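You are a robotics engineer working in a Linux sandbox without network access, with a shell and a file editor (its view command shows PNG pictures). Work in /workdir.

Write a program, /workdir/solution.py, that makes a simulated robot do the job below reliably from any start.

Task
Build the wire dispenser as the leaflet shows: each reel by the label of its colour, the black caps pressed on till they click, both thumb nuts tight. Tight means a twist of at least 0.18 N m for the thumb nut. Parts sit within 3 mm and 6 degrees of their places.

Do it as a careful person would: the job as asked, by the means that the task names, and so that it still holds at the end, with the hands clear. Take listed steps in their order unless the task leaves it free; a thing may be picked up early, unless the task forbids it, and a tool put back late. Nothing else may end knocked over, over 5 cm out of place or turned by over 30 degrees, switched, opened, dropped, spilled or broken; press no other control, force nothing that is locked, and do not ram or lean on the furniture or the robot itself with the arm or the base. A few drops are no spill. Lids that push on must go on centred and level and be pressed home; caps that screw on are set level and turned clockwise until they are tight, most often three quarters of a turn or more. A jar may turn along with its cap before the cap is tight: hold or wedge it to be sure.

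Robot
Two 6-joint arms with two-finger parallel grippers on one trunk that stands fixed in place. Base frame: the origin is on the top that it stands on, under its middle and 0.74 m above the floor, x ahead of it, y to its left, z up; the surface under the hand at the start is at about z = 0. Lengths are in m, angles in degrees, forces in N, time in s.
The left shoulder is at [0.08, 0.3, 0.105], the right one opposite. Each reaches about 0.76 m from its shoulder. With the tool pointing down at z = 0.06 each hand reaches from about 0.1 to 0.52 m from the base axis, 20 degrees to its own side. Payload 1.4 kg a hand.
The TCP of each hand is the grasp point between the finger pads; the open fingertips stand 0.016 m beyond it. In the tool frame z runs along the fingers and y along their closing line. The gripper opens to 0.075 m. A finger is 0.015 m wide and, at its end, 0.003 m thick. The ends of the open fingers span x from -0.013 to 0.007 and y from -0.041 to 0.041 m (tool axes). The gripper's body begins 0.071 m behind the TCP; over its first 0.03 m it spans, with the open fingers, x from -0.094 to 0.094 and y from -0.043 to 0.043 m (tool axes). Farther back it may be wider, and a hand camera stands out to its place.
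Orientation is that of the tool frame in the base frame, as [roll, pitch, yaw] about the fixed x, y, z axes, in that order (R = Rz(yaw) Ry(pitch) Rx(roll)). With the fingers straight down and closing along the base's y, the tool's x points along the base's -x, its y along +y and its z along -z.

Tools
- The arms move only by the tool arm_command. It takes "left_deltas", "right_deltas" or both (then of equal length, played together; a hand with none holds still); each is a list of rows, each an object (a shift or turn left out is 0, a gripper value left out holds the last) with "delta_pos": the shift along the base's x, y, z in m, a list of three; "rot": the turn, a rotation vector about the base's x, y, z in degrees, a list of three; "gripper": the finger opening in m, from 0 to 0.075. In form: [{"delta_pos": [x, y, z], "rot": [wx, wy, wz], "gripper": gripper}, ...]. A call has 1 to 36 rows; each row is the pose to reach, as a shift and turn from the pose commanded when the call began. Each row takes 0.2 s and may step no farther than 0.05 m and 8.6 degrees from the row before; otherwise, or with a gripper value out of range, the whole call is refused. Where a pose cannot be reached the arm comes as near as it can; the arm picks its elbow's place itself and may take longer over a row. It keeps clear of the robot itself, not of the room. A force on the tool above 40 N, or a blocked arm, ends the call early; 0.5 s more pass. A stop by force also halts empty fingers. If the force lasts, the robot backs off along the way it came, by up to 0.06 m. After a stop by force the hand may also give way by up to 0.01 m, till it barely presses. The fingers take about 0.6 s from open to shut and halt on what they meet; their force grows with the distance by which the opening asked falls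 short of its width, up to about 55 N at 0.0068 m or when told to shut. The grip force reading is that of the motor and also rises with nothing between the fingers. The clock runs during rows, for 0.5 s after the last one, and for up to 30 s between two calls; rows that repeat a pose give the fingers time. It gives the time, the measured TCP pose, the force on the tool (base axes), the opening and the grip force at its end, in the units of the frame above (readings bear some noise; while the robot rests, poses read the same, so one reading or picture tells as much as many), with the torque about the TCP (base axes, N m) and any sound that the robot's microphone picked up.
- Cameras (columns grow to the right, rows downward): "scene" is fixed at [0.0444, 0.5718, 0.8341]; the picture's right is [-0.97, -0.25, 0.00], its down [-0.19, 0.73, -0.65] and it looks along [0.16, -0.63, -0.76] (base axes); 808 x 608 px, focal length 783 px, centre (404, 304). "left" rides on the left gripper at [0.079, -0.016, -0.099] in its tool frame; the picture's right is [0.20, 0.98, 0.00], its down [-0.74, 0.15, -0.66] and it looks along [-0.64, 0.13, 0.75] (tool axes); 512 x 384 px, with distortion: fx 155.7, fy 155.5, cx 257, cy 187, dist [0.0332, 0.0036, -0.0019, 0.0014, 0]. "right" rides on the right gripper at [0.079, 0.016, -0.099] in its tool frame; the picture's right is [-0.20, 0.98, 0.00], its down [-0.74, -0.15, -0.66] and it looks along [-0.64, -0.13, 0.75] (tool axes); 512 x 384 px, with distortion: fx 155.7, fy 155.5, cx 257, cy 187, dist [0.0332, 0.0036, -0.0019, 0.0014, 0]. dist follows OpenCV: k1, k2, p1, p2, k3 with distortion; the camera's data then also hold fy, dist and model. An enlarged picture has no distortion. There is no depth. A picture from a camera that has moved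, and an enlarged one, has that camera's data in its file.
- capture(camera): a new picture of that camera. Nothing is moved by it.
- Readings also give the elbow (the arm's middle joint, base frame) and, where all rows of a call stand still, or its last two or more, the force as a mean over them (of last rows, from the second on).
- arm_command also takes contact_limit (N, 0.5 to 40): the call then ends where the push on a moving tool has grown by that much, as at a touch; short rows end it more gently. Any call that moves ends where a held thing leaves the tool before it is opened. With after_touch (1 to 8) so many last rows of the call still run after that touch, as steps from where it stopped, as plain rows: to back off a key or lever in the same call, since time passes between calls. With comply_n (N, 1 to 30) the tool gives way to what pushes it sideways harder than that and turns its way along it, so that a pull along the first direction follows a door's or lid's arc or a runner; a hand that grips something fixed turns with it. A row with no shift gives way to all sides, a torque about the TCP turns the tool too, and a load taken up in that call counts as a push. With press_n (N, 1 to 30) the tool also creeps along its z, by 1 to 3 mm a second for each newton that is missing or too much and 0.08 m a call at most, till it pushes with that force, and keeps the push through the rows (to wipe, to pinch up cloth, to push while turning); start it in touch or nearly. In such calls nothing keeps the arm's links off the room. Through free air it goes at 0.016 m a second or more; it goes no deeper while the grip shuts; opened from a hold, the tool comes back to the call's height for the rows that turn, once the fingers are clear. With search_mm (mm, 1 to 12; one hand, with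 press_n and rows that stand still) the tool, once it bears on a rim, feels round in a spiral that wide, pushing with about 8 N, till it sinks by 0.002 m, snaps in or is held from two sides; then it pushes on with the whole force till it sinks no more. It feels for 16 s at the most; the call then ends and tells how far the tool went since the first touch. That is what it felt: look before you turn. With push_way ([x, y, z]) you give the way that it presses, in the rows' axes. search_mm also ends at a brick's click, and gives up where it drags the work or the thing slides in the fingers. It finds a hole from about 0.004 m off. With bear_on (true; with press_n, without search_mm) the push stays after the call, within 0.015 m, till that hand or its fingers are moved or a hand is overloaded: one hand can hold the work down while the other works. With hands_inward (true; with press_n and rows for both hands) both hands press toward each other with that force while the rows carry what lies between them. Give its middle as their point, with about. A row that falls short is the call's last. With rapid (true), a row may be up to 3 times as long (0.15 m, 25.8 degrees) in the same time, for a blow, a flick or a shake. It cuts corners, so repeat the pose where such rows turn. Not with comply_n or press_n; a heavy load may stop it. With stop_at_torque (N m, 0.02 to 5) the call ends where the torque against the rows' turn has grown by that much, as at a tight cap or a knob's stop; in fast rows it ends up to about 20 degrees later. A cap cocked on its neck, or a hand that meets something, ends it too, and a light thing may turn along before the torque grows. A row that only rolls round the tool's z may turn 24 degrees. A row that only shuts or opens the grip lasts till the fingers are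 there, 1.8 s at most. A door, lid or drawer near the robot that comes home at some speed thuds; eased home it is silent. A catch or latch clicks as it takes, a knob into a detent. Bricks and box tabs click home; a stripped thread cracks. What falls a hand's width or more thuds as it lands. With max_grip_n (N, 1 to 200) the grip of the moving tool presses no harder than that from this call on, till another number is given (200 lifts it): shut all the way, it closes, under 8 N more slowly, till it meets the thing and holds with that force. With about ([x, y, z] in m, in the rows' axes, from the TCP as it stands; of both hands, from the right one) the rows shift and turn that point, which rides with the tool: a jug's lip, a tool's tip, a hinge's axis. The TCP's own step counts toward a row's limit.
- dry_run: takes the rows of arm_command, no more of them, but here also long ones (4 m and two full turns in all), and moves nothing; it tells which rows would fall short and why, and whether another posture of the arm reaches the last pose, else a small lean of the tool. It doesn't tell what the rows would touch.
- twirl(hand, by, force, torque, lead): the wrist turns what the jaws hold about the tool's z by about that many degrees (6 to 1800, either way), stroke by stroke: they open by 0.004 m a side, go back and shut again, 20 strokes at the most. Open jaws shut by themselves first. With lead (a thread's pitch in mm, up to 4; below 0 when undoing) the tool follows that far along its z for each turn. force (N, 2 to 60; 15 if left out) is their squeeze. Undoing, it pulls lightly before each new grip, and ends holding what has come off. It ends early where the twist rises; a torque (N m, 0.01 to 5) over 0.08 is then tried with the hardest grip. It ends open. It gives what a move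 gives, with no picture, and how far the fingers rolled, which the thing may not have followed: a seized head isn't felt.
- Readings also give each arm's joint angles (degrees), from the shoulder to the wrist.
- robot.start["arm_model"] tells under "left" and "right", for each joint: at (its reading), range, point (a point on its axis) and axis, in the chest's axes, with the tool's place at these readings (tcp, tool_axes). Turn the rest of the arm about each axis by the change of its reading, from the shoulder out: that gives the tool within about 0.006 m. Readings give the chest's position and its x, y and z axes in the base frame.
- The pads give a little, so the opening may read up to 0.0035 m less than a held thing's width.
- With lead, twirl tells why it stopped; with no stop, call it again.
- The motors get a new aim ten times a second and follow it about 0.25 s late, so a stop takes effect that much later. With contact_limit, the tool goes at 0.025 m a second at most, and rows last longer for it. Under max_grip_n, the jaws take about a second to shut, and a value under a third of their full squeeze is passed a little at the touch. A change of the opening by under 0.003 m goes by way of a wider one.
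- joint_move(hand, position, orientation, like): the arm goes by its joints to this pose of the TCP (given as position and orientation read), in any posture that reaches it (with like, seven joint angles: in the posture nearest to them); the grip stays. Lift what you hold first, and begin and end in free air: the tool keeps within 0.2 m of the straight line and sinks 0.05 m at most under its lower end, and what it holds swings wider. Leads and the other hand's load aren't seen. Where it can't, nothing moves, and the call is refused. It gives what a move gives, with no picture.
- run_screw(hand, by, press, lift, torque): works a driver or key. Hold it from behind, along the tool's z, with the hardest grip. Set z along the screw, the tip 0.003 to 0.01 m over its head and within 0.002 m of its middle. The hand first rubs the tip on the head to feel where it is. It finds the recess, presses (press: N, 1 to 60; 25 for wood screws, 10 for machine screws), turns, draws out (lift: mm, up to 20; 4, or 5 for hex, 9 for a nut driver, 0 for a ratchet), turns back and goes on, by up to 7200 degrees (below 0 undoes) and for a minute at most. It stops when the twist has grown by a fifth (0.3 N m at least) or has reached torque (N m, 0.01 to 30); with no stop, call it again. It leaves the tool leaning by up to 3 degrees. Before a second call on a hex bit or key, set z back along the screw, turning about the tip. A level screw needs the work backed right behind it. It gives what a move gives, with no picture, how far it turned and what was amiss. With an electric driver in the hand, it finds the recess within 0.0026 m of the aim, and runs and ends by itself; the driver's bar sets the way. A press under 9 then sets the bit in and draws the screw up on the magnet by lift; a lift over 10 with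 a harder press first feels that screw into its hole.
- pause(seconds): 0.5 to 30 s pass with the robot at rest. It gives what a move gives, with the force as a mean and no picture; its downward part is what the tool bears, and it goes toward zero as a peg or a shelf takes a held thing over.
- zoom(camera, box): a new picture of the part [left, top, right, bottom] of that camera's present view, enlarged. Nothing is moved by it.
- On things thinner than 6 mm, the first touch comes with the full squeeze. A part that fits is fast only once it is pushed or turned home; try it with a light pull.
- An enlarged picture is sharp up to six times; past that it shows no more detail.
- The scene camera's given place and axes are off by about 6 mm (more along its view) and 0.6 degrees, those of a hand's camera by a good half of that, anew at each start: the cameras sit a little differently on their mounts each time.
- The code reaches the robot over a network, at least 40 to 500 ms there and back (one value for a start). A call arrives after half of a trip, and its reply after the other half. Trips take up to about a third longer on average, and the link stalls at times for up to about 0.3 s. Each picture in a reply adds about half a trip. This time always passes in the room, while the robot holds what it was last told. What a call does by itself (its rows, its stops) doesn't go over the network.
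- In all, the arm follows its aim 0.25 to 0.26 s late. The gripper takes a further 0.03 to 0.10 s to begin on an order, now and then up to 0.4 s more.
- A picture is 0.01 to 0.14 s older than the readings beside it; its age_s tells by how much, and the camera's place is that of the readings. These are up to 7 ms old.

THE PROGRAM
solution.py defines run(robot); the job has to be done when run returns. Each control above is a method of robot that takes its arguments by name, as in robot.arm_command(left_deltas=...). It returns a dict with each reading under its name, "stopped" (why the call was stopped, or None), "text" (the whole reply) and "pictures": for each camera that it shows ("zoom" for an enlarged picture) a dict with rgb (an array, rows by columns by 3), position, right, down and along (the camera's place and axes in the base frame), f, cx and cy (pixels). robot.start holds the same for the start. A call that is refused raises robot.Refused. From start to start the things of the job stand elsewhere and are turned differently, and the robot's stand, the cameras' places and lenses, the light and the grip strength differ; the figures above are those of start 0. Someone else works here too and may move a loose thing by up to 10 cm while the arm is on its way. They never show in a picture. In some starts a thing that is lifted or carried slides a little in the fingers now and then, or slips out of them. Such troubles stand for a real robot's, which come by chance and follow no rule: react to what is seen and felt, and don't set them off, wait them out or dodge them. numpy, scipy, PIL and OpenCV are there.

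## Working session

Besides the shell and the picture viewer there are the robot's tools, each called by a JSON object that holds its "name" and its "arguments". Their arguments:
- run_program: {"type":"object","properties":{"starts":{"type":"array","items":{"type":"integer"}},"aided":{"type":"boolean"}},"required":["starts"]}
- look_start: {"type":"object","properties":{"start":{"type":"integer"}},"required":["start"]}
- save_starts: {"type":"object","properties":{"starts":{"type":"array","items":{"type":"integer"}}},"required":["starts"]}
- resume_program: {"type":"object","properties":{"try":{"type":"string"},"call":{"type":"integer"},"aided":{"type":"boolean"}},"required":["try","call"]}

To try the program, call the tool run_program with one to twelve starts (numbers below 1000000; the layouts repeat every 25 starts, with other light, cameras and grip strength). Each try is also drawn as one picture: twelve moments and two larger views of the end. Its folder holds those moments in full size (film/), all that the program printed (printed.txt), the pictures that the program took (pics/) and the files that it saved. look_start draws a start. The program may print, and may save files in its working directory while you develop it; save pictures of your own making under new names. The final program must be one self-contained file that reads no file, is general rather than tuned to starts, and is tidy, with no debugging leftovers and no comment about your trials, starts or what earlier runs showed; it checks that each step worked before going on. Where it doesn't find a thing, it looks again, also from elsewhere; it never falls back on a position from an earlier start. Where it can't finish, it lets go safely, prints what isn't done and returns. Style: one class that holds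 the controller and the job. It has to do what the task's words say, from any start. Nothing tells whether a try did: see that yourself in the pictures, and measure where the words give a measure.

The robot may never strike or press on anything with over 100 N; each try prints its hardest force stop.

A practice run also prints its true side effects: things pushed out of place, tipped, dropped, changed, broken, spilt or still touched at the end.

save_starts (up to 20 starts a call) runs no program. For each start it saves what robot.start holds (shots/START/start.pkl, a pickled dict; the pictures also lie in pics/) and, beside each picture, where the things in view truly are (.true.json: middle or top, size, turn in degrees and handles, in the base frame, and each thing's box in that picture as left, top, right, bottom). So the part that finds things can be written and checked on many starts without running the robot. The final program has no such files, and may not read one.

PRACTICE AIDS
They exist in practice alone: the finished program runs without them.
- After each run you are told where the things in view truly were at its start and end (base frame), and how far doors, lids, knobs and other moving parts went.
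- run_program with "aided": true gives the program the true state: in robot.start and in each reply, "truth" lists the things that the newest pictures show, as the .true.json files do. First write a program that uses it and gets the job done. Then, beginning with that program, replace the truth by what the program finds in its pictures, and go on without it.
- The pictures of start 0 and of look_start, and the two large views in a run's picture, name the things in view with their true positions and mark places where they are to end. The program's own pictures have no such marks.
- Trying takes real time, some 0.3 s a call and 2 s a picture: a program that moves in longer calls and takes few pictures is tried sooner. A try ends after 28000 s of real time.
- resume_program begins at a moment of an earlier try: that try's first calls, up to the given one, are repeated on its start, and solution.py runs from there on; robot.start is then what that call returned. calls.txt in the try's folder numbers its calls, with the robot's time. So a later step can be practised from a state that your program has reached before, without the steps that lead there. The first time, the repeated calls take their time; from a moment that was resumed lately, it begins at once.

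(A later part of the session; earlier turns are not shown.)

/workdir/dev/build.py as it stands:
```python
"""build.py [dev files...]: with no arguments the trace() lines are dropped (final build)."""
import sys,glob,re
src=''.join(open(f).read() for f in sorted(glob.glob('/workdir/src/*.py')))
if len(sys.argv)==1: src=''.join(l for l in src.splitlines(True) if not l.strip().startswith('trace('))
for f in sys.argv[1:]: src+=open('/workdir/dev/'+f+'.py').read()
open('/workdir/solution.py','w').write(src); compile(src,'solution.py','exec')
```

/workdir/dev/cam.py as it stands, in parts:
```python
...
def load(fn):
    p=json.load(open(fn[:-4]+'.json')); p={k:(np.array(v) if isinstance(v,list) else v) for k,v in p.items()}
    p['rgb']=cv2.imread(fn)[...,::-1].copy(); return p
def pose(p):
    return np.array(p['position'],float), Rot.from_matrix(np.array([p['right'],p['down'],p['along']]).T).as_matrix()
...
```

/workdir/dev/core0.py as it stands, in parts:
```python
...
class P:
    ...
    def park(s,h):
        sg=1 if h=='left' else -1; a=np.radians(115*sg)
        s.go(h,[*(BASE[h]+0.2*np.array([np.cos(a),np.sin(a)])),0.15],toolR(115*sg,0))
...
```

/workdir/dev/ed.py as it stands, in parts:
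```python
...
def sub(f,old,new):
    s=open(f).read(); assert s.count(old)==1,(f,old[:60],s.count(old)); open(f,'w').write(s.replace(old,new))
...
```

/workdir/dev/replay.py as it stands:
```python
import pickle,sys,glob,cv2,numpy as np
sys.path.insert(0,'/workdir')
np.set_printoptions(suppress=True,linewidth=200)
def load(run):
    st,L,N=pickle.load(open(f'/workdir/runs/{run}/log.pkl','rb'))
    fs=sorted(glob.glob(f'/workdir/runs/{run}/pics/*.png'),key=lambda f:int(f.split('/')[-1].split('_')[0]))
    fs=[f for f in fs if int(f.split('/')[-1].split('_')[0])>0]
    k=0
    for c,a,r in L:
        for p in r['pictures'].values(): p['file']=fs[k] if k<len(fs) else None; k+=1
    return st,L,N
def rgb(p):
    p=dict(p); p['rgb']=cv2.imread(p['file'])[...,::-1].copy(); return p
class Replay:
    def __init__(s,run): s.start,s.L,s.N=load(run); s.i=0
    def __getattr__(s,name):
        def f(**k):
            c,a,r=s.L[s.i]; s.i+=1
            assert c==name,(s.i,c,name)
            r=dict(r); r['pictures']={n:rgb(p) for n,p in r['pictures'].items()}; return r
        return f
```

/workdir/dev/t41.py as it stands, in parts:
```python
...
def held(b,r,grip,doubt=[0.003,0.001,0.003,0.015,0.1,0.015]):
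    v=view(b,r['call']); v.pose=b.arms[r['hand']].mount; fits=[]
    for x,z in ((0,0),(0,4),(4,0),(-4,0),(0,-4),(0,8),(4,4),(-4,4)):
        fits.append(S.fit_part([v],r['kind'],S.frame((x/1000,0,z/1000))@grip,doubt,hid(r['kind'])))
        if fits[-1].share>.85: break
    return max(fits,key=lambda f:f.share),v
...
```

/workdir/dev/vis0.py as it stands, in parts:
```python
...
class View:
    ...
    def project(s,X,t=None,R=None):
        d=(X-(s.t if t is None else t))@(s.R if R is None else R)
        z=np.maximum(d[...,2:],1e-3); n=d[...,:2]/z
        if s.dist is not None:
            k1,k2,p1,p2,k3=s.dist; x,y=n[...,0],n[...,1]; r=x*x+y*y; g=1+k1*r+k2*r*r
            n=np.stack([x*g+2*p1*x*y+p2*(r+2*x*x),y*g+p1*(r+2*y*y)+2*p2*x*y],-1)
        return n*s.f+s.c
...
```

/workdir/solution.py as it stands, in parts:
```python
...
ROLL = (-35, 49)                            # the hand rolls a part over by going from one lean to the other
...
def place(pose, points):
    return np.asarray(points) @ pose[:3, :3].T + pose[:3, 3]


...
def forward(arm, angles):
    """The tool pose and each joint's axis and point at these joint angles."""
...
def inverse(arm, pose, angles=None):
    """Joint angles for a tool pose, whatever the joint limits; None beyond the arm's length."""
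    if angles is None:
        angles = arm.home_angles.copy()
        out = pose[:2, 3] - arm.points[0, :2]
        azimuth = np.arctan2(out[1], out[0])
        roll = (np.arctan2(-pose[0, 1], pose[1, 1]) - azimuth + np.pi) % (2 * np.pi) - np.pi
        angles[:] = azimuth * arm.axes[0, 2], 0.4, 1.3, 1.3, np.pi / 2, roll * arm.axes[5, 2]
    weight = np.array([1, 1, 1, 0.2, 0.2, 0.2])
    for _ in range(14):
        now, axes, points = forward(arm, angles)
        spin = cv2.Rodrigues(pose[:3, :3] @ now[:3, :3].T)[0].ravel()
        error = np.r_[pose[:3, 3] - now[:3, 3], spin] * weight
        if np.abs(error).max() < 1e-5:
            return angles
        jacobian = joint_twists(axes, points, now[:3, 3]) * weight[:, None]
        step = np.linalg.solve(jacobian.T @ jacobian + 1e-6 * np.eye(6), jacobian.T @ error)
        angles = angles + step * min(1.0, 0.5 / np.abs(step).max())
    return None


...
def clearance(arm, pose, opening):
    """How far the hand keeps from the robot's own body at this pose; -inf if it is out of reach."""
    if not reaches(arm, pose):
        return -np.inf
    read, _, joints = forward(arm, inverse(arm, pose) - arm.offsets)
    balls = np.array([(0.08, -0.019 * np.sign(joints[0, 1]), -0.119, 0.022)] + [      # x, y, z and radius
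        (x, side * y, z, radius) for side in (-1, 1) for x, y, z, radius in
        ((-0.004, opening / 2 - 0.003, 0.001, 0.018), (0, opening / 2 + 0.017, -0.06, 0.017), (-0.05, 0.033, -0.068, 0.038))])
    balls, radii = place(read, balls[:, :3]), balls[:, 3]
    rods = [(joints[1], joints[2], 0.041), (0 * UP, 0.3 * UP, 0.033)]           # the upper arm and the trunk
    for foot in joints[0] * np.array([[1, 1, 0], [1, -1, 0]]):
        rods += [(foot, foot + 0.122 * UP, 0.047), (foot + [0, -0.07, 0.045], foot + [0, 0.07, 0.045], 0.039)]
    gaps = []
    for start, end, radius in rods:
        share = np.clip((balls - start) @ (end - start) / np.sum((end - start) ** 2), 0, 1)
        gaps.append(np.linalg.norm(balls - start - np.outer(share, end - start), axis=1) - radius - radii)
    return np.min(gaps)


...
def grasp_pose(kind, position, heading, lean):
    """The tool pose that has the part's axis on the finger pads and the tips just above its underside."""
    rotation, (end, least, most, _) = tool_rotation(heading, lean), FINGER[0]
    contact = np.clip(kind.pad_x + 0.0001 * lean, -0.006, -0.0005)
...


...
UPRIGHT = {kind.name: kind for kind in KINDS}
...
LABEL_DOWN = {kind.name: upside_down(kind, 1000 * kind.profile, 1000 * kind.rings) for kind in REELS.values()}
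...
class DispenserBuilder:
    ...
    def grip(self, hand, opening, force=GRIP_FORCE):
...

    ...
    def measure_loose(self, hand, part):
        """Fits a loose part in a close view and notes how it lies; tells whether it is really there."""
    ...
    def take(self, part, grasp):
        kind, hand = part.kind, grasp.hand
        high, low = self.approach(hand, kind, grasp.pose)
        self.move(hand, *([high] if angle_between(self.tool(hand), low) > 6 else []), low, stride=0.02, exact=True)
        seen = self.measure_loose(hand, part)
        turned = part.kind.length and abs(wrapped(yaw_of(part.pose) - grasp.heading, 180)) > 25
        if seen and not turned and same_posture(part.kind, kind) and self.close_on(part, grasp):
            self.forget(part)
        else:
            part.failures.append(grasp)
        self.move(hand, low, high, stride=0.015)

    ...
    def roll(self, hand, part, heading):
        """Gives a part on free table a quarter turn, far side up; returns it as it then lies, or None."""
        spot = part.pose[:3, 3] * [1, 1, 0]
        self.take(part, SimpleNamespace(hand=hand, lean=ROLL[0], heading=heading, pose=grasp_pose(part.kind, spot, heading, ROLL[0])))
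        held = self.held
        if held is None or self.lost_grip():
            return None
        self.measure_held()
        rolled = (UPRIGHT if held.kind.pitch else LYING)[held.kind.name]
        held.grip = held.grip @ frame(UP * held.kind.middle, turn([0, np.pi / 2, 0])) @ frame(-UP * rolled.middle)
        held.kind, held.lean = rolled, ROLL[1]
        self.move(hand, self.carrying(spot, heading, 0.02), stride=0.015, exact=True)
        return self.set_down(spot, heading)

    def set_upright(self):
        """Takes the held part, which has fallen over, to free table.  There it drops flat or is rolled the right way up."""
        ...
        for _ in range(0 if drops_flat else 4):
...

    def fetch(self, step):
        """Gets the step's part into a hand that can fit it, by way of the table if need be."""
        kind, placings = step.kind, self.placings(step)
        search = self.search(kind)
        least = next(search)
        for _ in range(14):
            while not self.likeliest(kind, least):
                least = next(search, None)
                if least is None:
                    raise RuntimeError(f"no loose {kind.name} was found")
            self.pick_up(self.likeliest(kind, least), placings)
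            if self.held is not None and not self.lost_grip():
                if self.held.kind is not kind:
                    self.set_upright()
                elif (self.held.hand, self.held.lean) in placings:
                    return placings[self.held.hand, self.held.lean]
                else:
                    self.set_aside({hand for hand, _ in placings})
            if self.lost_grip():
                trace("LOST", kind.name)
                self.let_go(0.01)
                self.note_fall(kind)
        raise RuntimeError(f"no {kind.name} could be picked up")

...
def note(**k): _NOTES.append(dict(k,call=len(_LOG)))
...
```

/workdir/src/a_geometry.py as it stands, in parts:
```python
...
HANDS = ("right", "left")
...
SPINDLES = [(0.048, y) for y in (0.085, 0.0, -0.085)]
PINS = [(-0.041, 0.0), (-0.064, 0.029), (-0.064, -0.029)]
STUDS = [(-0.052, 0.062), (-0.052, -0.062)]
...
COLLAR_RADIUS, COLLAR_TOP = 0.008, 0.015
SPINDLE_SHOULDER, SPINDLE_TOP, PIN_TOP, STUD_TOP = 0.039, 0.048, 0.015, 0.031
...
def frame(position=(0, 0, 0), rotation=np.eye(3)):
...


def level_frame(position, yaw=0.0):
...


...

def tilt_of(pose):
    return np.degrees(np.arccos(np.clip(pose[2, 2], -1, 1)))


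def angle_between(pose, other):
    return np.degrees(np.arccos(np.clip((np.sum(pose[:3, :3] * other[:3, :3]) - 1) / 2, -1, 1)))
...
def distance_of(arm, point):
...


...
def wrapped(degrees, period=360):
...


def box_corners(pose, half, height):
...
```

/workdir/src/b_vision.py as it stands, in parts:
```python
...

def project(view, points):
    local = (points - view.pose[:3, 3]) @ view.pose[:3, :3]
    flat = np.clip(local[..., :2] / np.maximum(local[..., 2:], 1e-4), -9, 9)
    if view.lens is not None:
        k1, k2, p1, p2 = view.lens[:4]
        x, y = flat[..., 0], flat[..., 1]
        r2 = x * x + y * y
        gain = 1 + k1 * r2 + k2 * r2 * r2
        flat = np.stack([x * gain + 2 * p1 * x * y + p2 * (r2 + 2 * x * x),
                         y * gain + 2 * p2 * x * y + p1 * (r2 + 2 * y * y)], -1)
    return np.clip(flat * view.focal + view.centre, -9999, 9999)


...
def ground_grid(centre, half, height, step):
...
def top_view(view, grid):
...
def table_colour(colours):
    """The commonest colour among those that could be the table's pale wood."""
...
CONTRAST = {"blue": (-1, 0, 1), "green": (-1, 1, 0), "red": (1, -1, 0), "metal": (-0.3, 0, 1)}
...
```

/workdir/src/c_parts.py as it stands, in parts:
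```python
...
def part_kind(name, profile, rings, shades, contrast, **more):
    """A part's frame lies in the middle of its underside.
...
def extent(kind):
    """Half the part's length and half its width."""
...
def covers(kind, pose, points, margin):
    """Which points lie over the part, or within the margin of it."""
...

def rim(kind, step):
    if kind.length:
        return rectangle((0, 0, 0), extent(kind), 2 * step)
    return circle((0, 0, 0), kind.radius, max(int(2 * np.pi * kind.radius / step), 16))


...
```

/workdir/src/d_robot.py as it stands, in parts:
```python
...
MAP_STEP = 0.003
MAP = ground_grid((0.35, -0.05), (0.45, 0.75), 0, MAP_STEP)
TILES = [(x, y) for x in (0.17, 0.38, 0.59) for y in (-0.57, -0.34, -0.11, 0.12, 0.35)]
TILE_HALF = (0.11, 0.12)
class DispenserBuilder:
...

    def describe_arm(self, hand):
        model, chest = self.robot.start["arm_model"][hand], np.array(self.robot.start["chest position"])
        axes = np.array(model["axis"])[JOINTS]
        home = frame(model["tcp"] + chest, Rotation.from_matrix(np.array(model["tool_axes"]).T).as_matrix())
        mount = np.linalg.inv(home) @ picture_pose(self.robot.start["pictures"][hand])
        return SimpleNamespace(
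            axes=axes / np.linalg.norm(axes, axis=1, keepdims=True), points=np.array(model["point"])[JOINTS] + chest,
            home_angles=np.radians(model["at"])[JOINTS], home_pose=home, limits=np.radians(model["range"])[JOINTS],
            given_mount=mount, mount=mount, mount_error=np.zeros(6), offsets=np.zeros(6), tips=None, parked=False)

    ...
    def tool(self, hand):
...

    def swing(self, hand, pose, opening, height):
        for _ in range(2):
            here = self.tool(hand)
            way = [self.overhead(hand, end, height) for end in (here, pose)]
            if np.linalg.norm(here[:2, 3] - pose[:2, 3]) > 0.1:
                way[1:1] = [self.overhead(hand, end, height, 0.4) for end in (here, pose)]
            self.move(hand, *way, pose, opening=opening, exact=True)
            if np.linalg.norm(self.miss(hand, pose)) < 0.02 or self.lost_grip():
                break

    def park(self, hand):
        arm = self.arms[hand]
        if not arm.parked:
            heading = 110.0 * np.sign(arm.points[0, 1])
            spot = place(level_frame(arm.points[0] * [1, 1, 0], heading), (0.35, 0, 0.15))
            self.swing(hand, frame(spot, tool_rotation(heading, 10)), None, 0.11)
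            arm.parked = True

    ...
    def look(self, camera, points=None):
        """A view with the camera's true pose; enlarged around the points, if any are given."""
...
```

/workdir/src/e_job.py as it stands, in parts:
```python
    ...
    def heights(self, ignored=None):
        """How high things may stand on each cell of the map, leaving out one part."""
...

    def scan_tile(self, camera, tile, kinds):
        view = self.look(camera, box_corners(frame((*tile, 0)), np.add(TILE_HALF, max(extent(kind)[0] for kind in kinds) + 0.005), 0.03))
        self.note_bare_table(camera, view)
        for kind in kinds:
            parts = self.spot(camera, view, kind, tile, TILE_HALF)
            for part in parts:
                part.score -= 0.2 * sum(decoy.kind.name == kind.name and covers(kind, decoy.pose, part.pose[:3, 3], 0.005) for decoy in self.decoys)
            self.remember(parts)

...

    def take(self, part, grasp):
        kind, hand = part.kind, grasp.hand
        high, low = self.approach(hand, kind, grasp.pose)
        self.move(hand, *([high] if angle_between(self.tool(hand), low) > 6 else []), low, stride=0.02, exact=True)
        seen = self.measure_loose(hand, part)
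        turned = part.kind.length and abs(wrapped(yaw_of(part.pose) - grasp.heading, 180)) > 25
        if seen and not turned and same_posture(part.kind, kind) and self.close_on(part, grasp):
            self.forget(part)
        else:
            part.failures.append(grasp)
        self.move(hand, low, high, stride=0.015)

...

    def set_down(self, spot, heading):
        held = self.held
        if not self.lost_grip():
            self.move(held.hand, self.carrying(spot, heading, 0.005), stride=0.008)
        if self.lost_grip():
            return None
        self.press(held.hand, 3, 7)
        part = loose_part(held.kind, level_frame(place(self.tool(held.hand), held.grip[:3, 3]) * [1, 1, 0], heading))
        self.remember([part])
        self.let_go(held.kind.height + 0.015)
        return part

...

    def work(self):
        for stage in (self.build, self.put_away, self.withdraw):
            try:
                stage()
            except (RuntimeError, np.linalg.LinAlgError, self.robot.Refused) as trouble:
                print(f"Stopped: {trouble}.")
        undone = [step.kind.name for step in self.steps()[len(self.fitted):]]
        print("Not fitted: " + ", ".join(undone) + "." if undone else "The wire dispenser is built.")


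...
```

```bash
cd /workdir; for s in 57 58 59 60 61 62 63 64 65 66 67 68; do grep -B6 -E "take -?[0-9]+ -35 0\.0[456]" runs/022_start$s/printed.txt | grep -v "^--" | grep -E "loose|down|take" | sed "s/^/$s /" | cut -c1-130; done | head -90
```

```text
57 [384] loose blue reel 0.93 [152.3 -98.2   1.8] [0.2 0.3 1.8] inverted 140.6
57 [386]     down [4.5 6.1 5.4]
57 [386] take 141 -35 0.0622 [8.5, 4.9, 6.5]
57 [404] loose blue reel 0.91 [ 134.5 -100.4    1.5] [-1.1 -1.   1.5] inverted -5.1
57 [407]     down [-1.2 -0.2 -1.3]
57 [408] take -5 -35 0.0526 [1.5, 0.0, 1.7]
57 [417] loose blue reel 0.89 [ 138.2 -103.9    3.1] [ 2.4 -2.5  3.1] pitch 90 -8.3
57 [420]     down [-0.2  0.1 -0.5]
57 [421] take -5 -35 0.0544 [0.6, 0.2, 2.9]
58 [89] loose blue reel 0.94 [388.4 225.2  -1.7] [ 1.5  0.3 -1.7] up 62.2
58 [92]     down [0.2 0.1 0.1]
58 [93] take 62 -35 0.0529 [-4.8, -1.3, 0.9]
58 [102] loose blue reel 0.87 [390.9 227.9  -2.1] [ 4.1  1.4 -2.1] pitch 90 63.3
58 [104] take 62 -35 0.0616 [1.9, -0.3, 0.4]
58 [244] take 13 24 0.0542 [-2.2, 1.0, 3.1]
58 [253] loose green reel 0.91 [316.2 171.6  -1.8] [ 2.3 -0.2 -1.8] up 48.3
58 [255]     down [  2.1 -10.6  22.1]
58 [255] take 48 -35 0.0631 [6.5, 4.8, 33.6]
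60 [361] take -25 18 0.0541 [2.6, -1.4, 5.5]
60 [370] loose blue reel 0.89 [331.4 136.5  -1.8] [ 0.4  0.3 -1.8] inverted 43.9
60 [372]     down [-0.1  0.1  0. ]
60 [373] take 44 -35 0.0536 [2.1, -1.0, 2.2]
61 [81] take 27 12 0.0543 [1.2, -1.2, 3.3]
61 [90] loose blue reel 0.95 [208.1 444.6   0.1] [2.6 0.2 0.1] up 119.2
61 [92]     down [-0.   1.  -0.8]
61 [93] take 119 -35 0.0517 [0.8, 0.8, 0.1]
61 [322] loose green reel 0.93 [206.1 439.2  -0.1] [ 2.7 -2.2 -0.1] up 119.2
61 [324]     down [-0.7 -3.4  3.7]
61 [325]     down [-0.8 -3.5  1.7]
61 [326]     down [-0.6 -3.   1.2]
61 [327] take 119 -35 0.0529 [-0.4, -2.5, 3.7]
62 [80] take 4 12 0.0536 [-3.2, 1.6, 0.2]
62 [89] loose blue reel 0.92 [280.7 351.4   0.1] [3.4 0.1 0.1] up -61.6
62 [91]     down [-0.7 -0.2 -0.2]
62 [92] take -62 -35 0.0534 [-3.1, 0.2, 2.3]
62 [352] loose green reel 0.89 [210.1 477.8  -0.1] [ 0.3  3.3 -0.1] inverted 125.7
62 [354]     down [0.2 0.3 1.1]
62 [355]     down [ 0.1 -0.   0.8]
62 [356] take 126 -35 0.0519 [1.2, -1.8, 0.9]
63 [371] take -6 6 0.0538 [-2.5, 0.1, 0.9]
63 [380] loose blue reel 0.89 [225.4  99.8   1.1] [ 2.1 -1.3  1.1] inverted -125.6
63 [382]     down [-0.4 -0.6  0.2]
63 [383] take -126 -35 0.0529 [-0.8, -3.8, 2.3]
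63 [414] loose blue reel 0.88 [208.3 -29.7   1.8] [ 3.2 -2.6  1.8] pitch 90 136.3
63 [416] take 137 -35 0.0618 [0.3, -0.6, 2.0]
64 [476] loose blue reel 0.89 [204.8 -30.4   2.6] [ 0.2 -4.7  2.6] pitch 90 137.1
64 [479]     down [ 0.2 -0.2  1.5]
64 [480]     down [ 0.  -0.3 -0.2]
64 [481] take 137 -35 0.0543 [-0.2, -4.2, 2.8]
64 [633] loose green reel 0.92 [ 226.9 -170.9    0.2] [ 3.  -0.2  0.2] inverted 113.4
64 [636]     down [ 0.5 -0.5 -0.3]
64 [637] take 113 -35 0.0531 [-0.2, -1.8, 1.7]
64 [646] loose green reel 0.91 [ 222.2 -166.5   -0.9] [ 0.2  1.  -0.9] pitch 90 112.9
64 [649]     down [0.6 0.9 0.7]
64 [650] take 113 -35 0.0546 [-0.7, -0.5, 1.3]
66 [335] take 63 6 0.054 [-1.2, -4.0, 1.5]
66 [344] loose blue reel 0.9 [241.9   9.5   1.5] [ 0.1 -0.6  1.5] inverted -15.4
66 [346]     down [-2.  -0.8  5.9]
66 [346] take -15 -35 0.0623 [3.9, 3.6, 15.1]
66 [355] take 60 6 0.0536 [-3.1, -4.1, 0.3]
66 [364] loose blue reel 0.91 [241.5   8.8   1.1] [-0.5 -0.5  1.1] inverted -15.4
66 [366]     down [-0.9 -0.7  6.1]
66 [366] take -15 -35 0.0615 [3.9, 3.5, 13.7]
66 [375] take 60 6 0.0542 [-3.3, -4.9, 0.7]
66 [384] loose blue reel 0.91 [241.9   9.1   1.4] [-0.  -0.1  1.4] inverted -15.4
66 [386]     down [-1.4 -0.8  6.1]
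66 [386] take -15 -35 0.0617 [4.6, 3.4, 14.9]
66 [395] take 60 6 0.0543 [2.3, 4.0, 4.6]
66 [404] loose blue reel 0.91 [240.9  10.6   1.1] [-0.9  0.3  1.1] inverted -15.4
66 [406]     down [-1.2 -1.7  6. ]
66 [406] take -15 -35 0.0616 [4.7, 3.2, 16.2]
66 [424] loose blue reel 0.89 [241.9   8.7   1.6] [ 0.1 -0.7  1.6] inverted -15.4
66 [427]     down [-1.2 -0.9  6.2]
66 [427] take -15 -35 0.0622 [1.3, 0.9, 11.7]
66 [445] loose blue reel 0.91 [241.7   9.2   1.6] [-0.4 -0.3  1.6] inverted -15.4
66 [448]     down [-2.1 -0.7  5.8]
66 [448] take -15 -35 0.0619 [4.1, 2.7, 12.6]
66 [458] take 60 6 0.0541 [-0.2, 0.5, -0.1]
66 [467] loose blue reel 0.9 [242.1   9.3   1.8] [-0.5 -0.5  1.8] inverted -15.4
66 [469]     down [-1.2 -0.9  5.8]
66 [469] take -15 -35 0.0622 [3.8, 4.3, 10.8]
66 [478] take 60 6 0.0535 [1.3, 1.6, 3.0]
66 [487] loose blue reel 0.91 [242.2   8.7   1.4] [-0.2 -0.7  1.4] inverted -15.4
66 [489]     down [-1.3 -1.1  6. ]
66 [489] take -15 -35 0.0621 [4.5, 4.4, 13.7]
66 [498] take 60 6 0.0546 [0.3, 1.0, 0.8]
66 [507] loose blue reel 0.91 [241.7   9.2   1.1] [-0.6 -0.5  1.1] inverted -15.4
66 [509]     down [-1.  -0.8  5.9]
66 [509] take -15 -35 0.062 [4.9, 4.2, 13.7]
66 [519] take 60 6 0.054 [0.3, 1.1, 2.1]
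```

```bash
cd /workdir; python3 dev/build.py hook; cat > dev/t76.py <<'E'
import pickle,numpy as np,sys,glob
sys.path.insert(0,'/workdir')
import solution as S
sys.modules['__main__'].SimpleNamespace=S.SimpleNamespace
np.set_printoptions(suppress=True,precision=3)
for f in sorted(glob.glob('/workdir/runs/02[0-2]_*/log.pkl')+glob.glob('/workdir/runs/017_*/log.pkl')):
    st,log,notes=pickle.load(open(f,'rb'))
    arms=[n for n in notes if n.get('what')=='state'][0]['arms']
    least=(9,)
    for k,(c,a,r) in enumerate(log):
        if c!='arm_command': continue
        for h in S.HANDS:
            if h+'_deltas' in a:
                q=np.radians(r[h+'_joint angles'])[S.JOINTS]
                _,ax,j=S.forward(arms[h],q)
                d=np.linalg.norm(j[3:,:2],axis=1)
                if 'leant' in r['text']: print(f[-18:-8],k+1,h,d,j[3:,2],[l for l in r['text'].split('\n') if 'leant' in l][0][-40:])
                elif d[1]<least[0]: least=(d[1],k+1,d)
    print(f[-19:-8],least)
E
python3 dev/t76.py
```

```text
017_start34 (np.float64(0.18496931342235826), 72, array([0.176, 0.185, 0.177]))
017_start35 (np.float64(0.17694225336300395), 79, array([0.156, 0.177, 0.166]))
017_start36 (np.float64(0.19634803619435706), 400, array([0.186, 0.196, 0.188]))
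017_start37 (np.float64(0.2322802020418045), 123, array([0.201, 0.232, 0.214]))
017_start38 (np.float64(0.203657711378717), 543, array([0.183, 0.204, 0.187]))
017_start39 (np.float64(0.1769221010362781), 82, array([0.169, 0.177, 0.17 ]))
017_start40 (np.float64(0.1371454595564167), 239, array([0.123, 0.137, 0.126]))
017_start41 (np.float64(0.13668109097876766), 211, array([0.153, 0.137, 0.137]))
017_start42 (np.float64(0.25335660227278844), 72, array([0.228, 0.253, 0.233]))
017_start43 (np.float64(0.15116773619579482), 76, array([0.158, 0.151, 0.155]))
017_start44 (np.float64(0.12424174919643628), 399, array([0.125, 0.124, 0.122]))
017_start45 (np.float64(0.18279099883125402), 80, array([0.173, 0.183, 0.173]))
020_start36 (np.float64(0.15092037796174668), 111, array([0.144, 0.151, 0.17 ]))
020_start37 (np.float64(0.05215419980233538), 90, array([0.049, 0.052, 0.065]))
020_start41 (np.float64(0.21859759391625047), 152, array([0.217, 0.219, 0.219]))
020_start43 (np.float64(0.2009295926575504), 288, array([0.182, 0.201, 0.175]))
021_start46 (np.float64(0.3307880652833005), 50, array([0.305, 0.331, 0.305]))
021_start47 (np.float64(0.18851979031183885), 819, array([0.189, 0.189, 0.168]))
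021_start48 (np.float64(0.13386754685741467), 829, array([0.13 , 0.134, 0.126]))
021_start49 (np.float64(0.1777483799874537), 385, array([0.15 , 0.178, 0.154]))
021_start50 (np.float64(0.14226425852482202), 367, array([0.132, 0.142, 0.133]))
021_start51 (np.float64(0.10466031773959954), 811, array([0.097, 0.105, 0.094]))
021_start52 (np.float64(0.166432146566075), 337, array([0.148, 0.166, 0.151]))
021_start53 (np.float64(0.16720279715842892), 81, array([0.165, 0.167, 0.163]))
021_start54 (np.float64(0.0764780042513697), 800, array([0.067, 0.076, 0.081]))
021_start56 (np.float64(0.19802339179934145), 770, array([0.194, 0.198, 0.194]))
22_start57 412 right [0.083 0.066 0.118] [0.253 0.171 0.159] ht forearm leant on something, up to 8 N
22_start57 413 right [0.083 0.066 0.118] [0.252 0.17  0.158] ht forearm leant on something, up to 5 N
22_start57 414 right [0.083 0.066 0.118] [0.252 0.17  0.158] ht forearm leant on something, up to 5 N
22_start57 424 right [0.077 0.06  0.111] [0.272 0.19  0.177] t forearm leant on something, up to 29 N
22_start57 425 right [0.077 0.06  0.111] [0.272 0.19  0.177] t forearm leant on something, up to 29 N
22_start57 426 right [0.077 0.059 0.111] [0.271 0.19  0.177] t forearm leant on something, up to 32 N
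22_start57 427 right [0.077 0.059 0.111] [0.271 0.19  0.177] t forearm leant on something, up to 30 N
22_start57 428 right [0.074 0.06  0.111] [0.312 0.23  0.22 ] t forearm leant on something, up to 29 N
022_start57 (np.float64(0.05354423636895883), 387, array([0.054, 0.054, 0.073]))
022_start58 (np.float64(0.1340764540706113), 189, array([0.132, 0.134, 0.141]))
022_start59 (np.float64(0.1434615850369236), 333, array([0.121, 0.143, 0.143]))
022_start60 (np.float64(0.11755150043943063), 425, array([0.111, 0.118, 0.1  ]))
022_start61 (np.float64(0.14693491113895873), 196, array([0.141, 0.147, 0.167]))
022_start62 (np.float64(0.05132149755510805), 474, array([0.049, 0.051, 0.066]))
022_start63 (np.float64(0.14828967788845454), 391, array([0.145, 0.148, 0.145]))
022_start64 (np.float64(0.15140324280495018), 479, array([0.147, 0.151, 0.134]))
022_start65 (np.float64(0.1842690138231571), 418, array([0.177, 0.184, 0.161]))
022_start66 (np.float64(0.19496425987671337), 78, array([0.181, 0.195, 0.183]))
022_start67 (np.float64(0.1509708260470792), 196, array([0.14 , 0.151, 0.141]))
022_start68 (np.float64(0.14937124636239554), 283, array([0.133, 0.149, 0.135]))
```

```bash
cd /workdir; cp -r src dev/src022; cat dev/ed.py; PYTHONPATH=dev python3 - <<'E'
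from ed import *
sub(A,"""    balls, radii = place(read, balls[:, :3]), balls[:, 3]
""","""    balls, radii = np.vstack([place(read, balls[:, :3]), joints[4]]), np.r_[balls[:, 3], 0.04]
""")
sub(A,'"""How far the hand keeps from the robot\'s own body','"""How far hand and wrist keep from the robot\'s own body')
sub(J,"""        seen = self.measure_loose(hand, part)
        turned =""","""        hard_to_see = kind.wide and kind is not UPRIGHT[kind.name]
        seen = self.measure_loose(hand, part) or hard_to_see
        turned =""")
sub(J,"""        spot = part.pose[:3, 3] * [1, 1, 0]
        self.take(part, SimpleNamespace(hand=hand, lean=ROLL[0], heading=heading, pose=grasp_pose(part.kind, spot, heading, ROLL[0])))
""","""        spot, lean = part.pose[:3, 3] * [1, 1, 0], ROLL[0] + 11 * part.kind.wide        # a wide part topples the rest of the way
        self.grip(hand, part.kind.opening)
        self.take(part, SimpleNamespace(hand=hand, lean=lean, heading=heading, pose=grasp_pose(part.kind, spot, heading, lean)))
""")
sub(J,"""        for _ in range(14):
            while not self.likeliest""","""        for tries in range(14):
            while not self.likeliest""")
sub(J,"""                if self.held.kind is not kind:
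                    self.set_upright()
""","""                if tries > 5 and self.held.kind is LABEL_DOWN.get(kind.name):
                    print(f"The {kind.name} would not roll over and stays label down.")
                    self.held.kind = kind
                if self.held.kind is not kind:
                    self.set_upright()
""")
E
python3 dev/build.py; python3 - <<'E'
import ast,re,collections
s=open('/workdir/solution.py').read(); t=ast.parse(s)
names=[n.name for n in ast.walk(t) if isinstance(n,(ast.FunctionDef,ast.ClassDef))]
for n in t.body:
    if isinstance(n,ast.Assign):
        names+=[x.id for tg in n.targets for x in ast.walk(tg) if isinstance(x,ast.Name)]
print('unused',[n for n in names if len(re.findall(r'\b'+n+r'\b',s))<2])
for f in ast.walk(t):
    if isinstance(f,ast.FunctionDef):
        st={x.id for x in ast.walk(f) if isinstance(x,ast.Name) and isinstance(x.ctx,ast.Store)}|{a.arg for a in f.args.args}
        ld={x.id for x in ast.walk(f) if isinstance(x,ast.Name) and isinstance(x.ctx,ast.Load)}
        if st-ld-{'_','self'}: print(f.name,st-ld-{'_','self'})
print('nodoc',[f.name for f in ast.walk(t) if isinstance(f,ast.FunctionDef) and not ast.get_docstring(f) and f.end_lineno-f.lineno>5])
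L=s.splitlines(); print(len(L),[(i+1,len(l)) for i,l in enumerate(L) if len(l)>140]); print('trace' in s, 'note(' in s)
E
cat dev/t29.py | head -40
```

```text
A,B,C,D,J=('/workdir/src/'+n+'.py' for n in('a_geometry','b_vision','c_parts','d_robot','e_job'))
def sub(f,old,new):
    s=open(f).read(); assert s.count(old)==1,(f,old[:60],s.count(old)); open(f,'w').write(s.replace(old,new))
def between(f,a,b,new):
    s=open(f).read(); i=s.index(a); j=s.index(b,i+1); open(f,'w').write(s[:i]+new+s[j:])
unused ['tilt_of', '__init__']
nodoc ['project', 'rectangle', 'fit_from', '__init__', 'describe_arm', 'swing', 'park', 'scan_tile', 'take', 'set_down', 'work']
1568 [(470, 141), (871, 142), (905, 142), (917, 143), (920, 142), (1017, 146), (1045, 142), (1075, 152), (1084, 147), (1097, 148), (1124, 142), (1176, 149), (1281, 152), (1282, 141)]
False False
from replay import *
import solution as S,time
from types import SimpleNamespace as NS
lay=pickle.load(open('layouts.pkl','rb'))
names={'felt washer':S.WASHER,'spindle cap':S.CAP,'nylon roller':S.ROLLER,'thumb nut':S.NUT,'roller guard':S.GUARD,**{c+' wire reel':k for c,k in S.REELS.items()}}
for n in map(int,sys.argv[1:]):
    st=pickle.load(open(f'../shots/{n}/start.pkl','rb'))
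    class R: start=st
    b=S.DispenserBuilder(R()); b.bare[:]=True
    v=S.make_view(st['pictures']['scene'],b.scene_pose)
    tab=S.table_colour(S.top_view(v,S.ground_grid((0.3,0),(0.2,0.35),0,0.005)))
    sc,pose,b.labels=S.match_labels(v,tab,(0.38,-0.05),(0.15,0.4),[0],[('blue','green','red')]); b.base=pose
    for t in lay[n]:
        if t['name'] in names:
            k=names[t['name']]; b.loose.append(S.loose_part(k,S.level_frame((*t['centre'][:2],k.rest),t['yaw'])))
    out=[]; t0=time.time()
    for step in b.steps():
        try: pl=b.placings(step)
        except RuntimeError as e: out.append(f'!!{e}'); continue
        parts=b.likeliest(step.kind,.7)
        if not parts: out.append('(none '+step.kind.name+')'); b.fitted.append(NS(kind=step.kind,pose=b.base@step.seat)); continue
        plans=[(p,b.plan_grasp(p,pl)) for p in parts]
        p,g=min(plans,key=lambda x:np.inf if x[1] is None else x[1].cost)
        if g is None: out.append(f'!!NOGRASP {step.kind.name} {p.pose[:2,3].round(3)}')
        else:
            d=(g.hand,g.lean) in pl; c=g.cost-(0 if d else .8); pc=min(x.cost for x in pl.values())
            if c>.6 or pc>.6 or not d: out.append(f'{step.kind.name[-6:]}{"" if d else "*"}'+(f'({c:.1f},{pc:.1f},{p.pose[0,3]:.2f},{p.pose[1,3]:.2f},l{g.lean})' if c>.6 or pc>.6 else ''))
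        b.forget(p); b.fitted.append(NS(kind=step.kind,pose=b.base@step.seat))
    print(n,round(sc,2),b.base[:2,3].round(2),round(time.time()-t0),' '.join(out),flush=True)
```

```bash
cd /workdir; awk 'length>136{print FILENAME":"FNR": "$0}' src/*.py | grep -v "trace("
```

```text
src/c_parts.py:45:                   [[(-1.5, 0.2), (0.26, 0.9), (-3, -0.16)], [(-0.6, 0.8), (0.25, 0.9), (-3, 0.15)], [(-0.2, 0.8), (0.14, 0.9), (-3, 0.2)]],
src/c_parts.py:47: REELS = {colour: part_kind(colour + " reel", [(28, 0.4), (28, 29.4), (27.4, 30)], [(0, 6)], shades, CONTRAST[colour]) for colour, shades in (
src/c_parts.py:223:         starts = [level_frame(guess[:3, 3] + shift * ray * [1, 1, 0] / ray[2], yaw) for shift in (0, 0.008) for yaw in range(0, 180, 15)]
src/d_robot.py:176:             self.tables[camera] = table_colour(top_view(view, ground_grid((0.3, view.pose[1, 3] * (camera in HANDS)), (0.2, 0.35), 0, 0.005)))
src/d_robot.py:210:             fit = fit_outline([view], self.base_shape, pose, pose[:3, 3], [0.01] * 3 + [0.04, 0.04, 0.1], (0.005, 0.003, 0.002, 0.001, 0.001))
src/d_robot.py:223:             fit = fit_outline(views, self.base_shape, guess, guess[:3, 3], [0.01] * 3 + [0.06] * 3, (0.008, 0.008, 0.005, 0.003, 0.002, 0.001))
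src/d_robot.py:226:             fit = fit_outline(views, self.base_shape, self.base, pivot, [0.002] * 3 + [0.006] * 3, (0.007, 0.005, 0.003, 0.002, 0.001, 0.001))
src/e_job.py:15:         for points, radius, top in ((SPINDLES, 0.006, SPINDLE_TOP), (PINS, 0.004, PIN_TOP), (STUDS, 0.008, COLLAR_TOP), (STUDS, 0.004, STUD_TOP)):
src/e_job.py:43:             return sum(weight * np.linalg.norm(np.clip(layer[cells[:, 0], cells[:, 1]] - points[:, 2], 0, 0.015)) for weight, layer in layers)
src/e_job.py:73:             shown |= covers(done.kind, done.pose, eye + (points - eye) * (done.pose[2, 3] + done.kind.middle - eye[2]) / (points - eye)[..., 2:], 0.003)
src/e_job.py:82:             twins = [known for known in self.loose if known.kind.name == part.kind.name and covers(part.kind, known.pose, part.pose[:3, 3], 0.005)]
src/e_job.py:90:         view = self.look(camera, box_corners(frame((*tile, 0)), np.add(TILE_HALF, max(extent(kind)[0] for kind in kinds) + 0.005), 0.03))
src/e_job.py:95:                 part.score -= 0.2 * sum(decoy.kind.name == kind.name and covers(kind, decoy.pose, part.pose[:3, 3], 0.005) for decoy in self.decoys)
src/e_job.py:123:             for tile in sorted(TILES, key=lambda tile: self.bare[(np.abs(MAP[..., :2] - tile) < TILE_HALF).all(-1)].mean() + (tile[0] > 0.5)):
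src/e_job.py:175:             grasp.cost += 0.3 * sum(failed.hand == grasp.hand and abs(wrapped(failed.heading - grasp.heading, 180)) < 25 for failed in part.failures)
src/e_job.py:281:         room = cv2.distanceTransform((self.heights() == 0).astype(np.uint8), cv2.DIST_L2, 5)[::6, ::6].ravel() * MAP_STEP - extent(kind)[0]
src/e_job.py:284:         costs = 4 * np.maximum(strain - 0.05, 0) - 12 * np.minimum(room, 0.045) + 0.3 * np.linalg.norm(spots - self.tool(self.held.hand)[:3, 3], axis=1)
src/e_job.py:285:         usable = (room > 0.012) & (spots[:, 0] > 0.13) & (spots[:, 0] < 0.5) & (np.abs(spots[:, 1]) < 0.55) & (distance_of(arm, spots) > 0.2)
```

```bash
cd /workdir; PYTHONPATH=dev python3 - <<'E'
from ed import *
sub(A,'''def tilt_of(pose):
    return np.degrees(np.arccos(np.clip(pose[2, 2], -1, 1)))


''','')
sub(B,'''def project(view, points):
''','''def project(view, points):
    """The pixels at which the view shows these points."""
''')
sub(C,'''                  [[(-1.5, 0.2), (0.26, 0.9), (-3, -0.16)], [(-0.6, 0.8), (0.25, 0.9), (-3, 0.15)], [(-0.2, 0.8), (0.14, 0.9), (-3, 0.2)]],
                  (1, -0.5, -1), length''','''                  [[(-1.5, 0.2), (0.26, 0.9), (-3, -0.16)], [(-0.6, 0.8), (0.25, 0.9), (-3, 0.15)],
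                   [(-0.2, 0.8), (0.14, 0.9), (-3, 0.2)]], (1, -0.5, -1), length''')
sub(C,'''REELS = {colour: part_kind(colour + " reel", [(28, 0.4), (28, 29.4), (27.4, 30)], [(0, 6)], shades, CONTRAST[colour]) for colour, shades in (
    ("blue", [[(-2.5, 0.6), (-2, -0.33), (0.75, 3)], [(-0.5, 0.8), (-2, -0.2), (0.62, 3)]]),
    ("green", [[(-2.5, 0.6), (-2, -0.48), (-1, 0.45)], [(-0.3, 0.8), (-2, -0.32), (-1, 0.3)], [(-2.5, -0.3), (-2, -0.34), (-1, 0.1)]]),
    ("red", [[(-2.5, 0.6), (0.52, 3), (0.05, 1)], [(-0.75, 0.8), (0.32, 3), (0.2, 1)]]))}
''','''REEL_SHADES = {
    "blue": [[(-2.5, 0.6), (-2, -0.33), (0.75, 3)], [(-0.5, 0.8), (-2, -0.2), (0.62, 3)]],
    "green": [[(-2.5, 0.6), (-2, -0.48), (-1, 0.45)], [(-0.3, 0.8), (-2, -0.32), (-1, 0.3)], [(-2.5, -0.3), (-2, -0.34), (-1, 0.1)]],
    "red": [[(-2.5, 0.6), (0.52, 3), (0.05, 1)], [(-0.75, 0.8), (0.32, 3), (0.2, 1)]]}
REELS = {colour: part_kind(colour + " reel", [(28, 0.4), (28, 29.4), (27.4, 30)], [(0, 6)], REEL_SHADES[colour], CONTRAST[colour])
         for colour in REEL_SHADES}
''')
sub(C,'''        starts = [level_frame(guess[:3, 3] + shift * ray * [1, 1, 0] / ray[2], yaw) for shift in (0, 0.008) for yaw in range(0, 180, 15)]
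''','''        starts = [level_frame(guess[:3, 3] + shift * ray * [1, 1, 0] / ray[2], yaw)
                  for shift in (0, 0.008) for yaw in range(0, 180, 15)]
''')
sub(D,'''            self.tables[camera] = table_colour(top_view(view, ground_grid((0.3, view.pose[1, 3] * (camera in HANDS)), (0.2, 0.35), 0, 0.005)))
''','''            grid = ground_grid((0.3, view.pose[1, 3] if camera in HANDS else 0), (0.2, 0.35), 0, 0.005)
            self.tables[camera] = table_colour(top_view(view, grid))
''')
sub(D,'''pose[:3, 3], [0.01] * 3 + [0.04, 0.04, 0.1], (0.005,''','''pose[:3, 3], [0.01] * 3 + [0.04, 0.04, 0.1],
                              (0.005,''')
sub(D,'''guess[:3, 3], [0.01] * 3 + [0.06] * 3, (0.008,''','''guess[:3, 3], [0.01] * 3 + [0.06] * 3,
                              (0.008,''')
sub(D,'''[0.002] * 3 + [0.006] * 3, (0.007,''','''[0.002] * 3 + [0.006] * 3,
                              (0.007,''')
sub(D,'''    def describe_arm(self, hand):
''','''    def describe_arm(self, hand):
        """The arm's kinematic model and camera mount as given, with no corrections yet."""
''')
sub(D,'''    def swing(self, hand, pose, opening, height):
''','''    def swing(self, hand, pose, opening, height):
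        """Goes to the pose by way of this height, a second time if it was stopped short."""
''')
sub(D,'''    def park(self, hand):
''','''    def park(self, hand):
        """Takes an arm to its own side, clear of the work and of the scene camera's view."""
''')
sub(J,'''        for points, radius, top in ((SPINDLES, 0.006, SPINDLE_TOP), (PINS, 0.004, PIN_TOP), (STUDS, 0.008, COLLAR_TOP), (STUDS, 0.004, STUD_TOP)):
''','''        for points, radius, top in ((SPINDLES, 0.006, SPINDLE_TOP), (PINS, 0.004, PIN_TOP),
                                    (STUDS, COLLAR_RADIUS, COLLAR_TOP), (STUDS, 0.004, STUD_TOP)):
''')
sub(J,'''            return sum(weight * np.linalg.norm(np.clip(layer[cells[:, 0], cells[:, 1]] - points[:, 2], 0, 0.015)) for weight, layer in layers)
''','''            return sum(weight * np.linalg.norm(np.clip(layer[tuple(cells.T)] - points[:, 2], 0, 0.015)) for weight, layer in layers)
''')
sub(J,'''            shown |= covers(done.kind, done.pose, eye + (points - eye) * (done.pose[2, 3] + done.kind.middle - eye[2]) / (points - eye)[..., 2:], 0.003)
''','''            share = (done.pose[2, 3] + done.kind.middle - eye[2]) / (points - eye)[..., 2:]
            shown |= covers(done.kind, done.pose, eye + (points - eye) * share, 0.003)
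''')
sub(J,'''            twins = [known for known in self.loose if known.kind.name == part.kind.name and covers(part.kind, known.pose, part.pose[:3, 3], 0.005)]
''','''            twins = [known for known in self.loose if same_part(part, known)]
''')
sub(J,'''                part.score -= 0.2 * sum(decoy.kind.name == kind.name and covers(kind, decoy.pose, part.pose[:3, 3], 0.005) for decoy in self.decoys)
''','''                part.score -= 0.2 * sum(same_part(part, decoy) for decoy in self.decoys)
''')
sub(C,'''def rim(kind, step):
''','''def same_part(part, other):
    return other.kind.name == part.kind.name and covers(part.kind, other.pose, part.pose[:3, 3], 0.005)


def rim(kind, step):
''')
sub(J,'''    def scan_tile(self, camera, tile, kinds):
        view = self.look(camera, box_corners(frame((*tile, 0)), np.add(TILE_HALF, max(extent(kind)[0] for kind in kinds) + 0.005), 0.03))
''','''    def scan_tile(self, camera, tile, kinds):
        """Notes the bare table and the parts of these kinds that a camera shows on one tile of the table."""
        margin = max(extent(kind)[0] for kind in kinds) + 0.005
        view = self.look(camera, box_corners(frame((*tile, 0)), np.add(TILE_HALF, margin), 0.03))
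''')
sub(J,'''            for tile in sorted(TILES, key=lambda tile: self.bare[(np.abs(MAP[..., :2] - tile) < TILE_HALF).all(-1)].mean() + (tile[0] > 0.5)):
''','''            bareness = {tile: self.bare[(np.abs(MAP[..., :2] - tile) < TILE_HALF).all(-1)].mean() for tile in TILES}
            for tile in sorted(TILES, key=lambda tile: bareness[tile] + (tile[0] > 0.5)):
''')
sub(J,'''            grasp.cost += 0.3 * sum(failed.hand == grasp.hand and abs(wrapped(failed.heading - grasp.heading, 180)) < 25 for failed in part.failures)
''','''            grasp.cost += 0.3 * sum(failed.hand == grasp.hand and abs(wrapped(failed.heading - grasp.heading, 180)) < 25
                                    for failed in part.failures)
''')
sub(J,'''        room = cv2.distanceTransform((self.heights() == 0).astype(np.uint8), cv2.DIST_L2, 5)[::6, ::6].ravel() * MAP_STEP - extent(kind)[0]
        spots = MAP[::6, ::6].reshape(-1, 3)
''','''        gaps = cv2.distanceTransform((self.heights() == 0).astype(np.uint8), cv2.DIST_L2, 5) * MAP_STEP
        spots, room = MAP[::6, ::6].reshape(-1, 3), gaps[::6, ::6].ravel() - extent(kind)[0]
''')
sub(J,'''        costs = 4 * np.maximum(strain - 0.05, 0) - 12 * np.minimum(room, 0.045) + 0.3 * np.linalg.norm(spots - self.tool(self.held.hand)[:3, 3], axis=1)
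        usable = (room > 0.012) & (spots[:, 0] > 0.13) & (spots[:, 0] < 0.5) & (np.abs(spots[:, 1]) < 0.55) & (distance_of(arm, spots) > 0.2)
''','''        way = np.linalg.norm(spots - self.tool(self.held.hand)[:3, 3], axis=1)
        costs = 4 * np.maximum(strain - 0.05, 0) - 12 * np.minimum(room, 0.045) + 0.3 * way
        in_front = (spots[:, 0] > 0.13) & (spots[:, 0] < 0.5) & (np.abs(spots[:, 1]) < 0.55)
        usable = in_front & (room > 0.012) & (distance_of(arm, spots) > 0.2)
''')
sub(J,'''    def take(self, part, grasp):
''','''    def take(self, part, grasp):
        """Comes close over a part, looks once more and, if it still lies as it did, lifts it."""
''')
sub(J,'''    def set_down(self, spot, heading):
''','''    def set_down(self, spot, heading):
        """Lowers the held part on a spot and lets go; returns it as it then lies, or None if it fell."""
''')
sub(J,'''    def work(self):
''','''    def work(self):
        """Builds as far as it can, leaves the hands empty and clear, and tells what is not done."""
''')
E
python3 dev/build.py hook; cd dev; (timeout 500 python3 t29.py 0 1 2 3 4 5 6 7 8 9 10 11 12 > /tmp/a.txt 2>&1 &) ; timeout 500 python3 t29.py 13 14 15 16 17 18 19 20 21 22 23 24 > /tmp/b.txt 2>&1; sleep 20; cat /tmp/a.txt /tmp/b.txt | cut -c1-260
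```

```text
0 0.42 [ 0.38 -0.08] 9 
1 0.15 [0.37 0.01] 8 (none nylon roller) mb nut*
2 0.4 [ 0.38 -0.28] 7 
3 0.27 [ 0.39 -0.2 ] 8 
4 0.22 [ 0.38 -0.18] 11 n reel(0.6,0.0,0.42,0.20,l36) roller(0.8,0.1,0.15,-0.32,l-20)
5 0.67 [ 0.39 -0.17] 8 n reel*
6 0.43 [ 0.38 -0.03] 8 
7 0.42 [ 0.38 -0.17] 9 n reel(0.6,0.0,0.63,0.13,l36)
8 0.71 [ 0.38 -0.09] 10 washer* (none thumb nut)
9 0.68 [ 0.37 -0.16] 8 washer*
10 0.27 [ 0.38 -0.08] 8 washer(0.6,0.0,0.47,0.30,l36)
11 0.53 [ 0.38 -0.08] 9 
12 0.66 [ 0.39 -0.04] 8 
13 0.7 [0.36 0.03] 11 washer(0.8,0.0,0.13,0.22,l36)
14 0.41 [ 0.38 -0.11] 8 d reel(0.6,0.0,0.30,0.26,l36) (none nylon roller)
15 0.69 [ 0.38 -0.29] 8 e reel(0.6,0.0,0.49,0.12,l36) roller(1.7,0.1,0.38,-0.43,l6)
16 0.44 [ 0.38 -0.19] 7 n reel* (none nylon roller)
17 0.28 [ 0.37 -0.18] 8 n reel(0.6,0.0,0.47,0.15,l36)
18 0.42 [ 0.39 -0.18] 7 (none thumb nut)
19 0.33 [ 0.38 -0.08] 8 
20 0.59 [ 0.38 -0.08] 10 washer(0.6,0.0,0.23,0.28,l36) mb nut*
21 0.74 [0.39 0.03] 9 mb nut*
22 0.45 [ 0.39 -0.08] 11 mb nut*(0.6,0.2,0.13,-0.26,l-30)
23 0.67 [0.38 0.02] 9 mb nut*
24 0.57 [ 0.38 -0.27] 9 
```

```bash
cd /workdir; python3 dev/build.py; cp -r src dev/src023; cp solution.py dev/sol023.py; python3 -c "import solution"; wc -l solution.py
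```

```text
1590 solution.py
```

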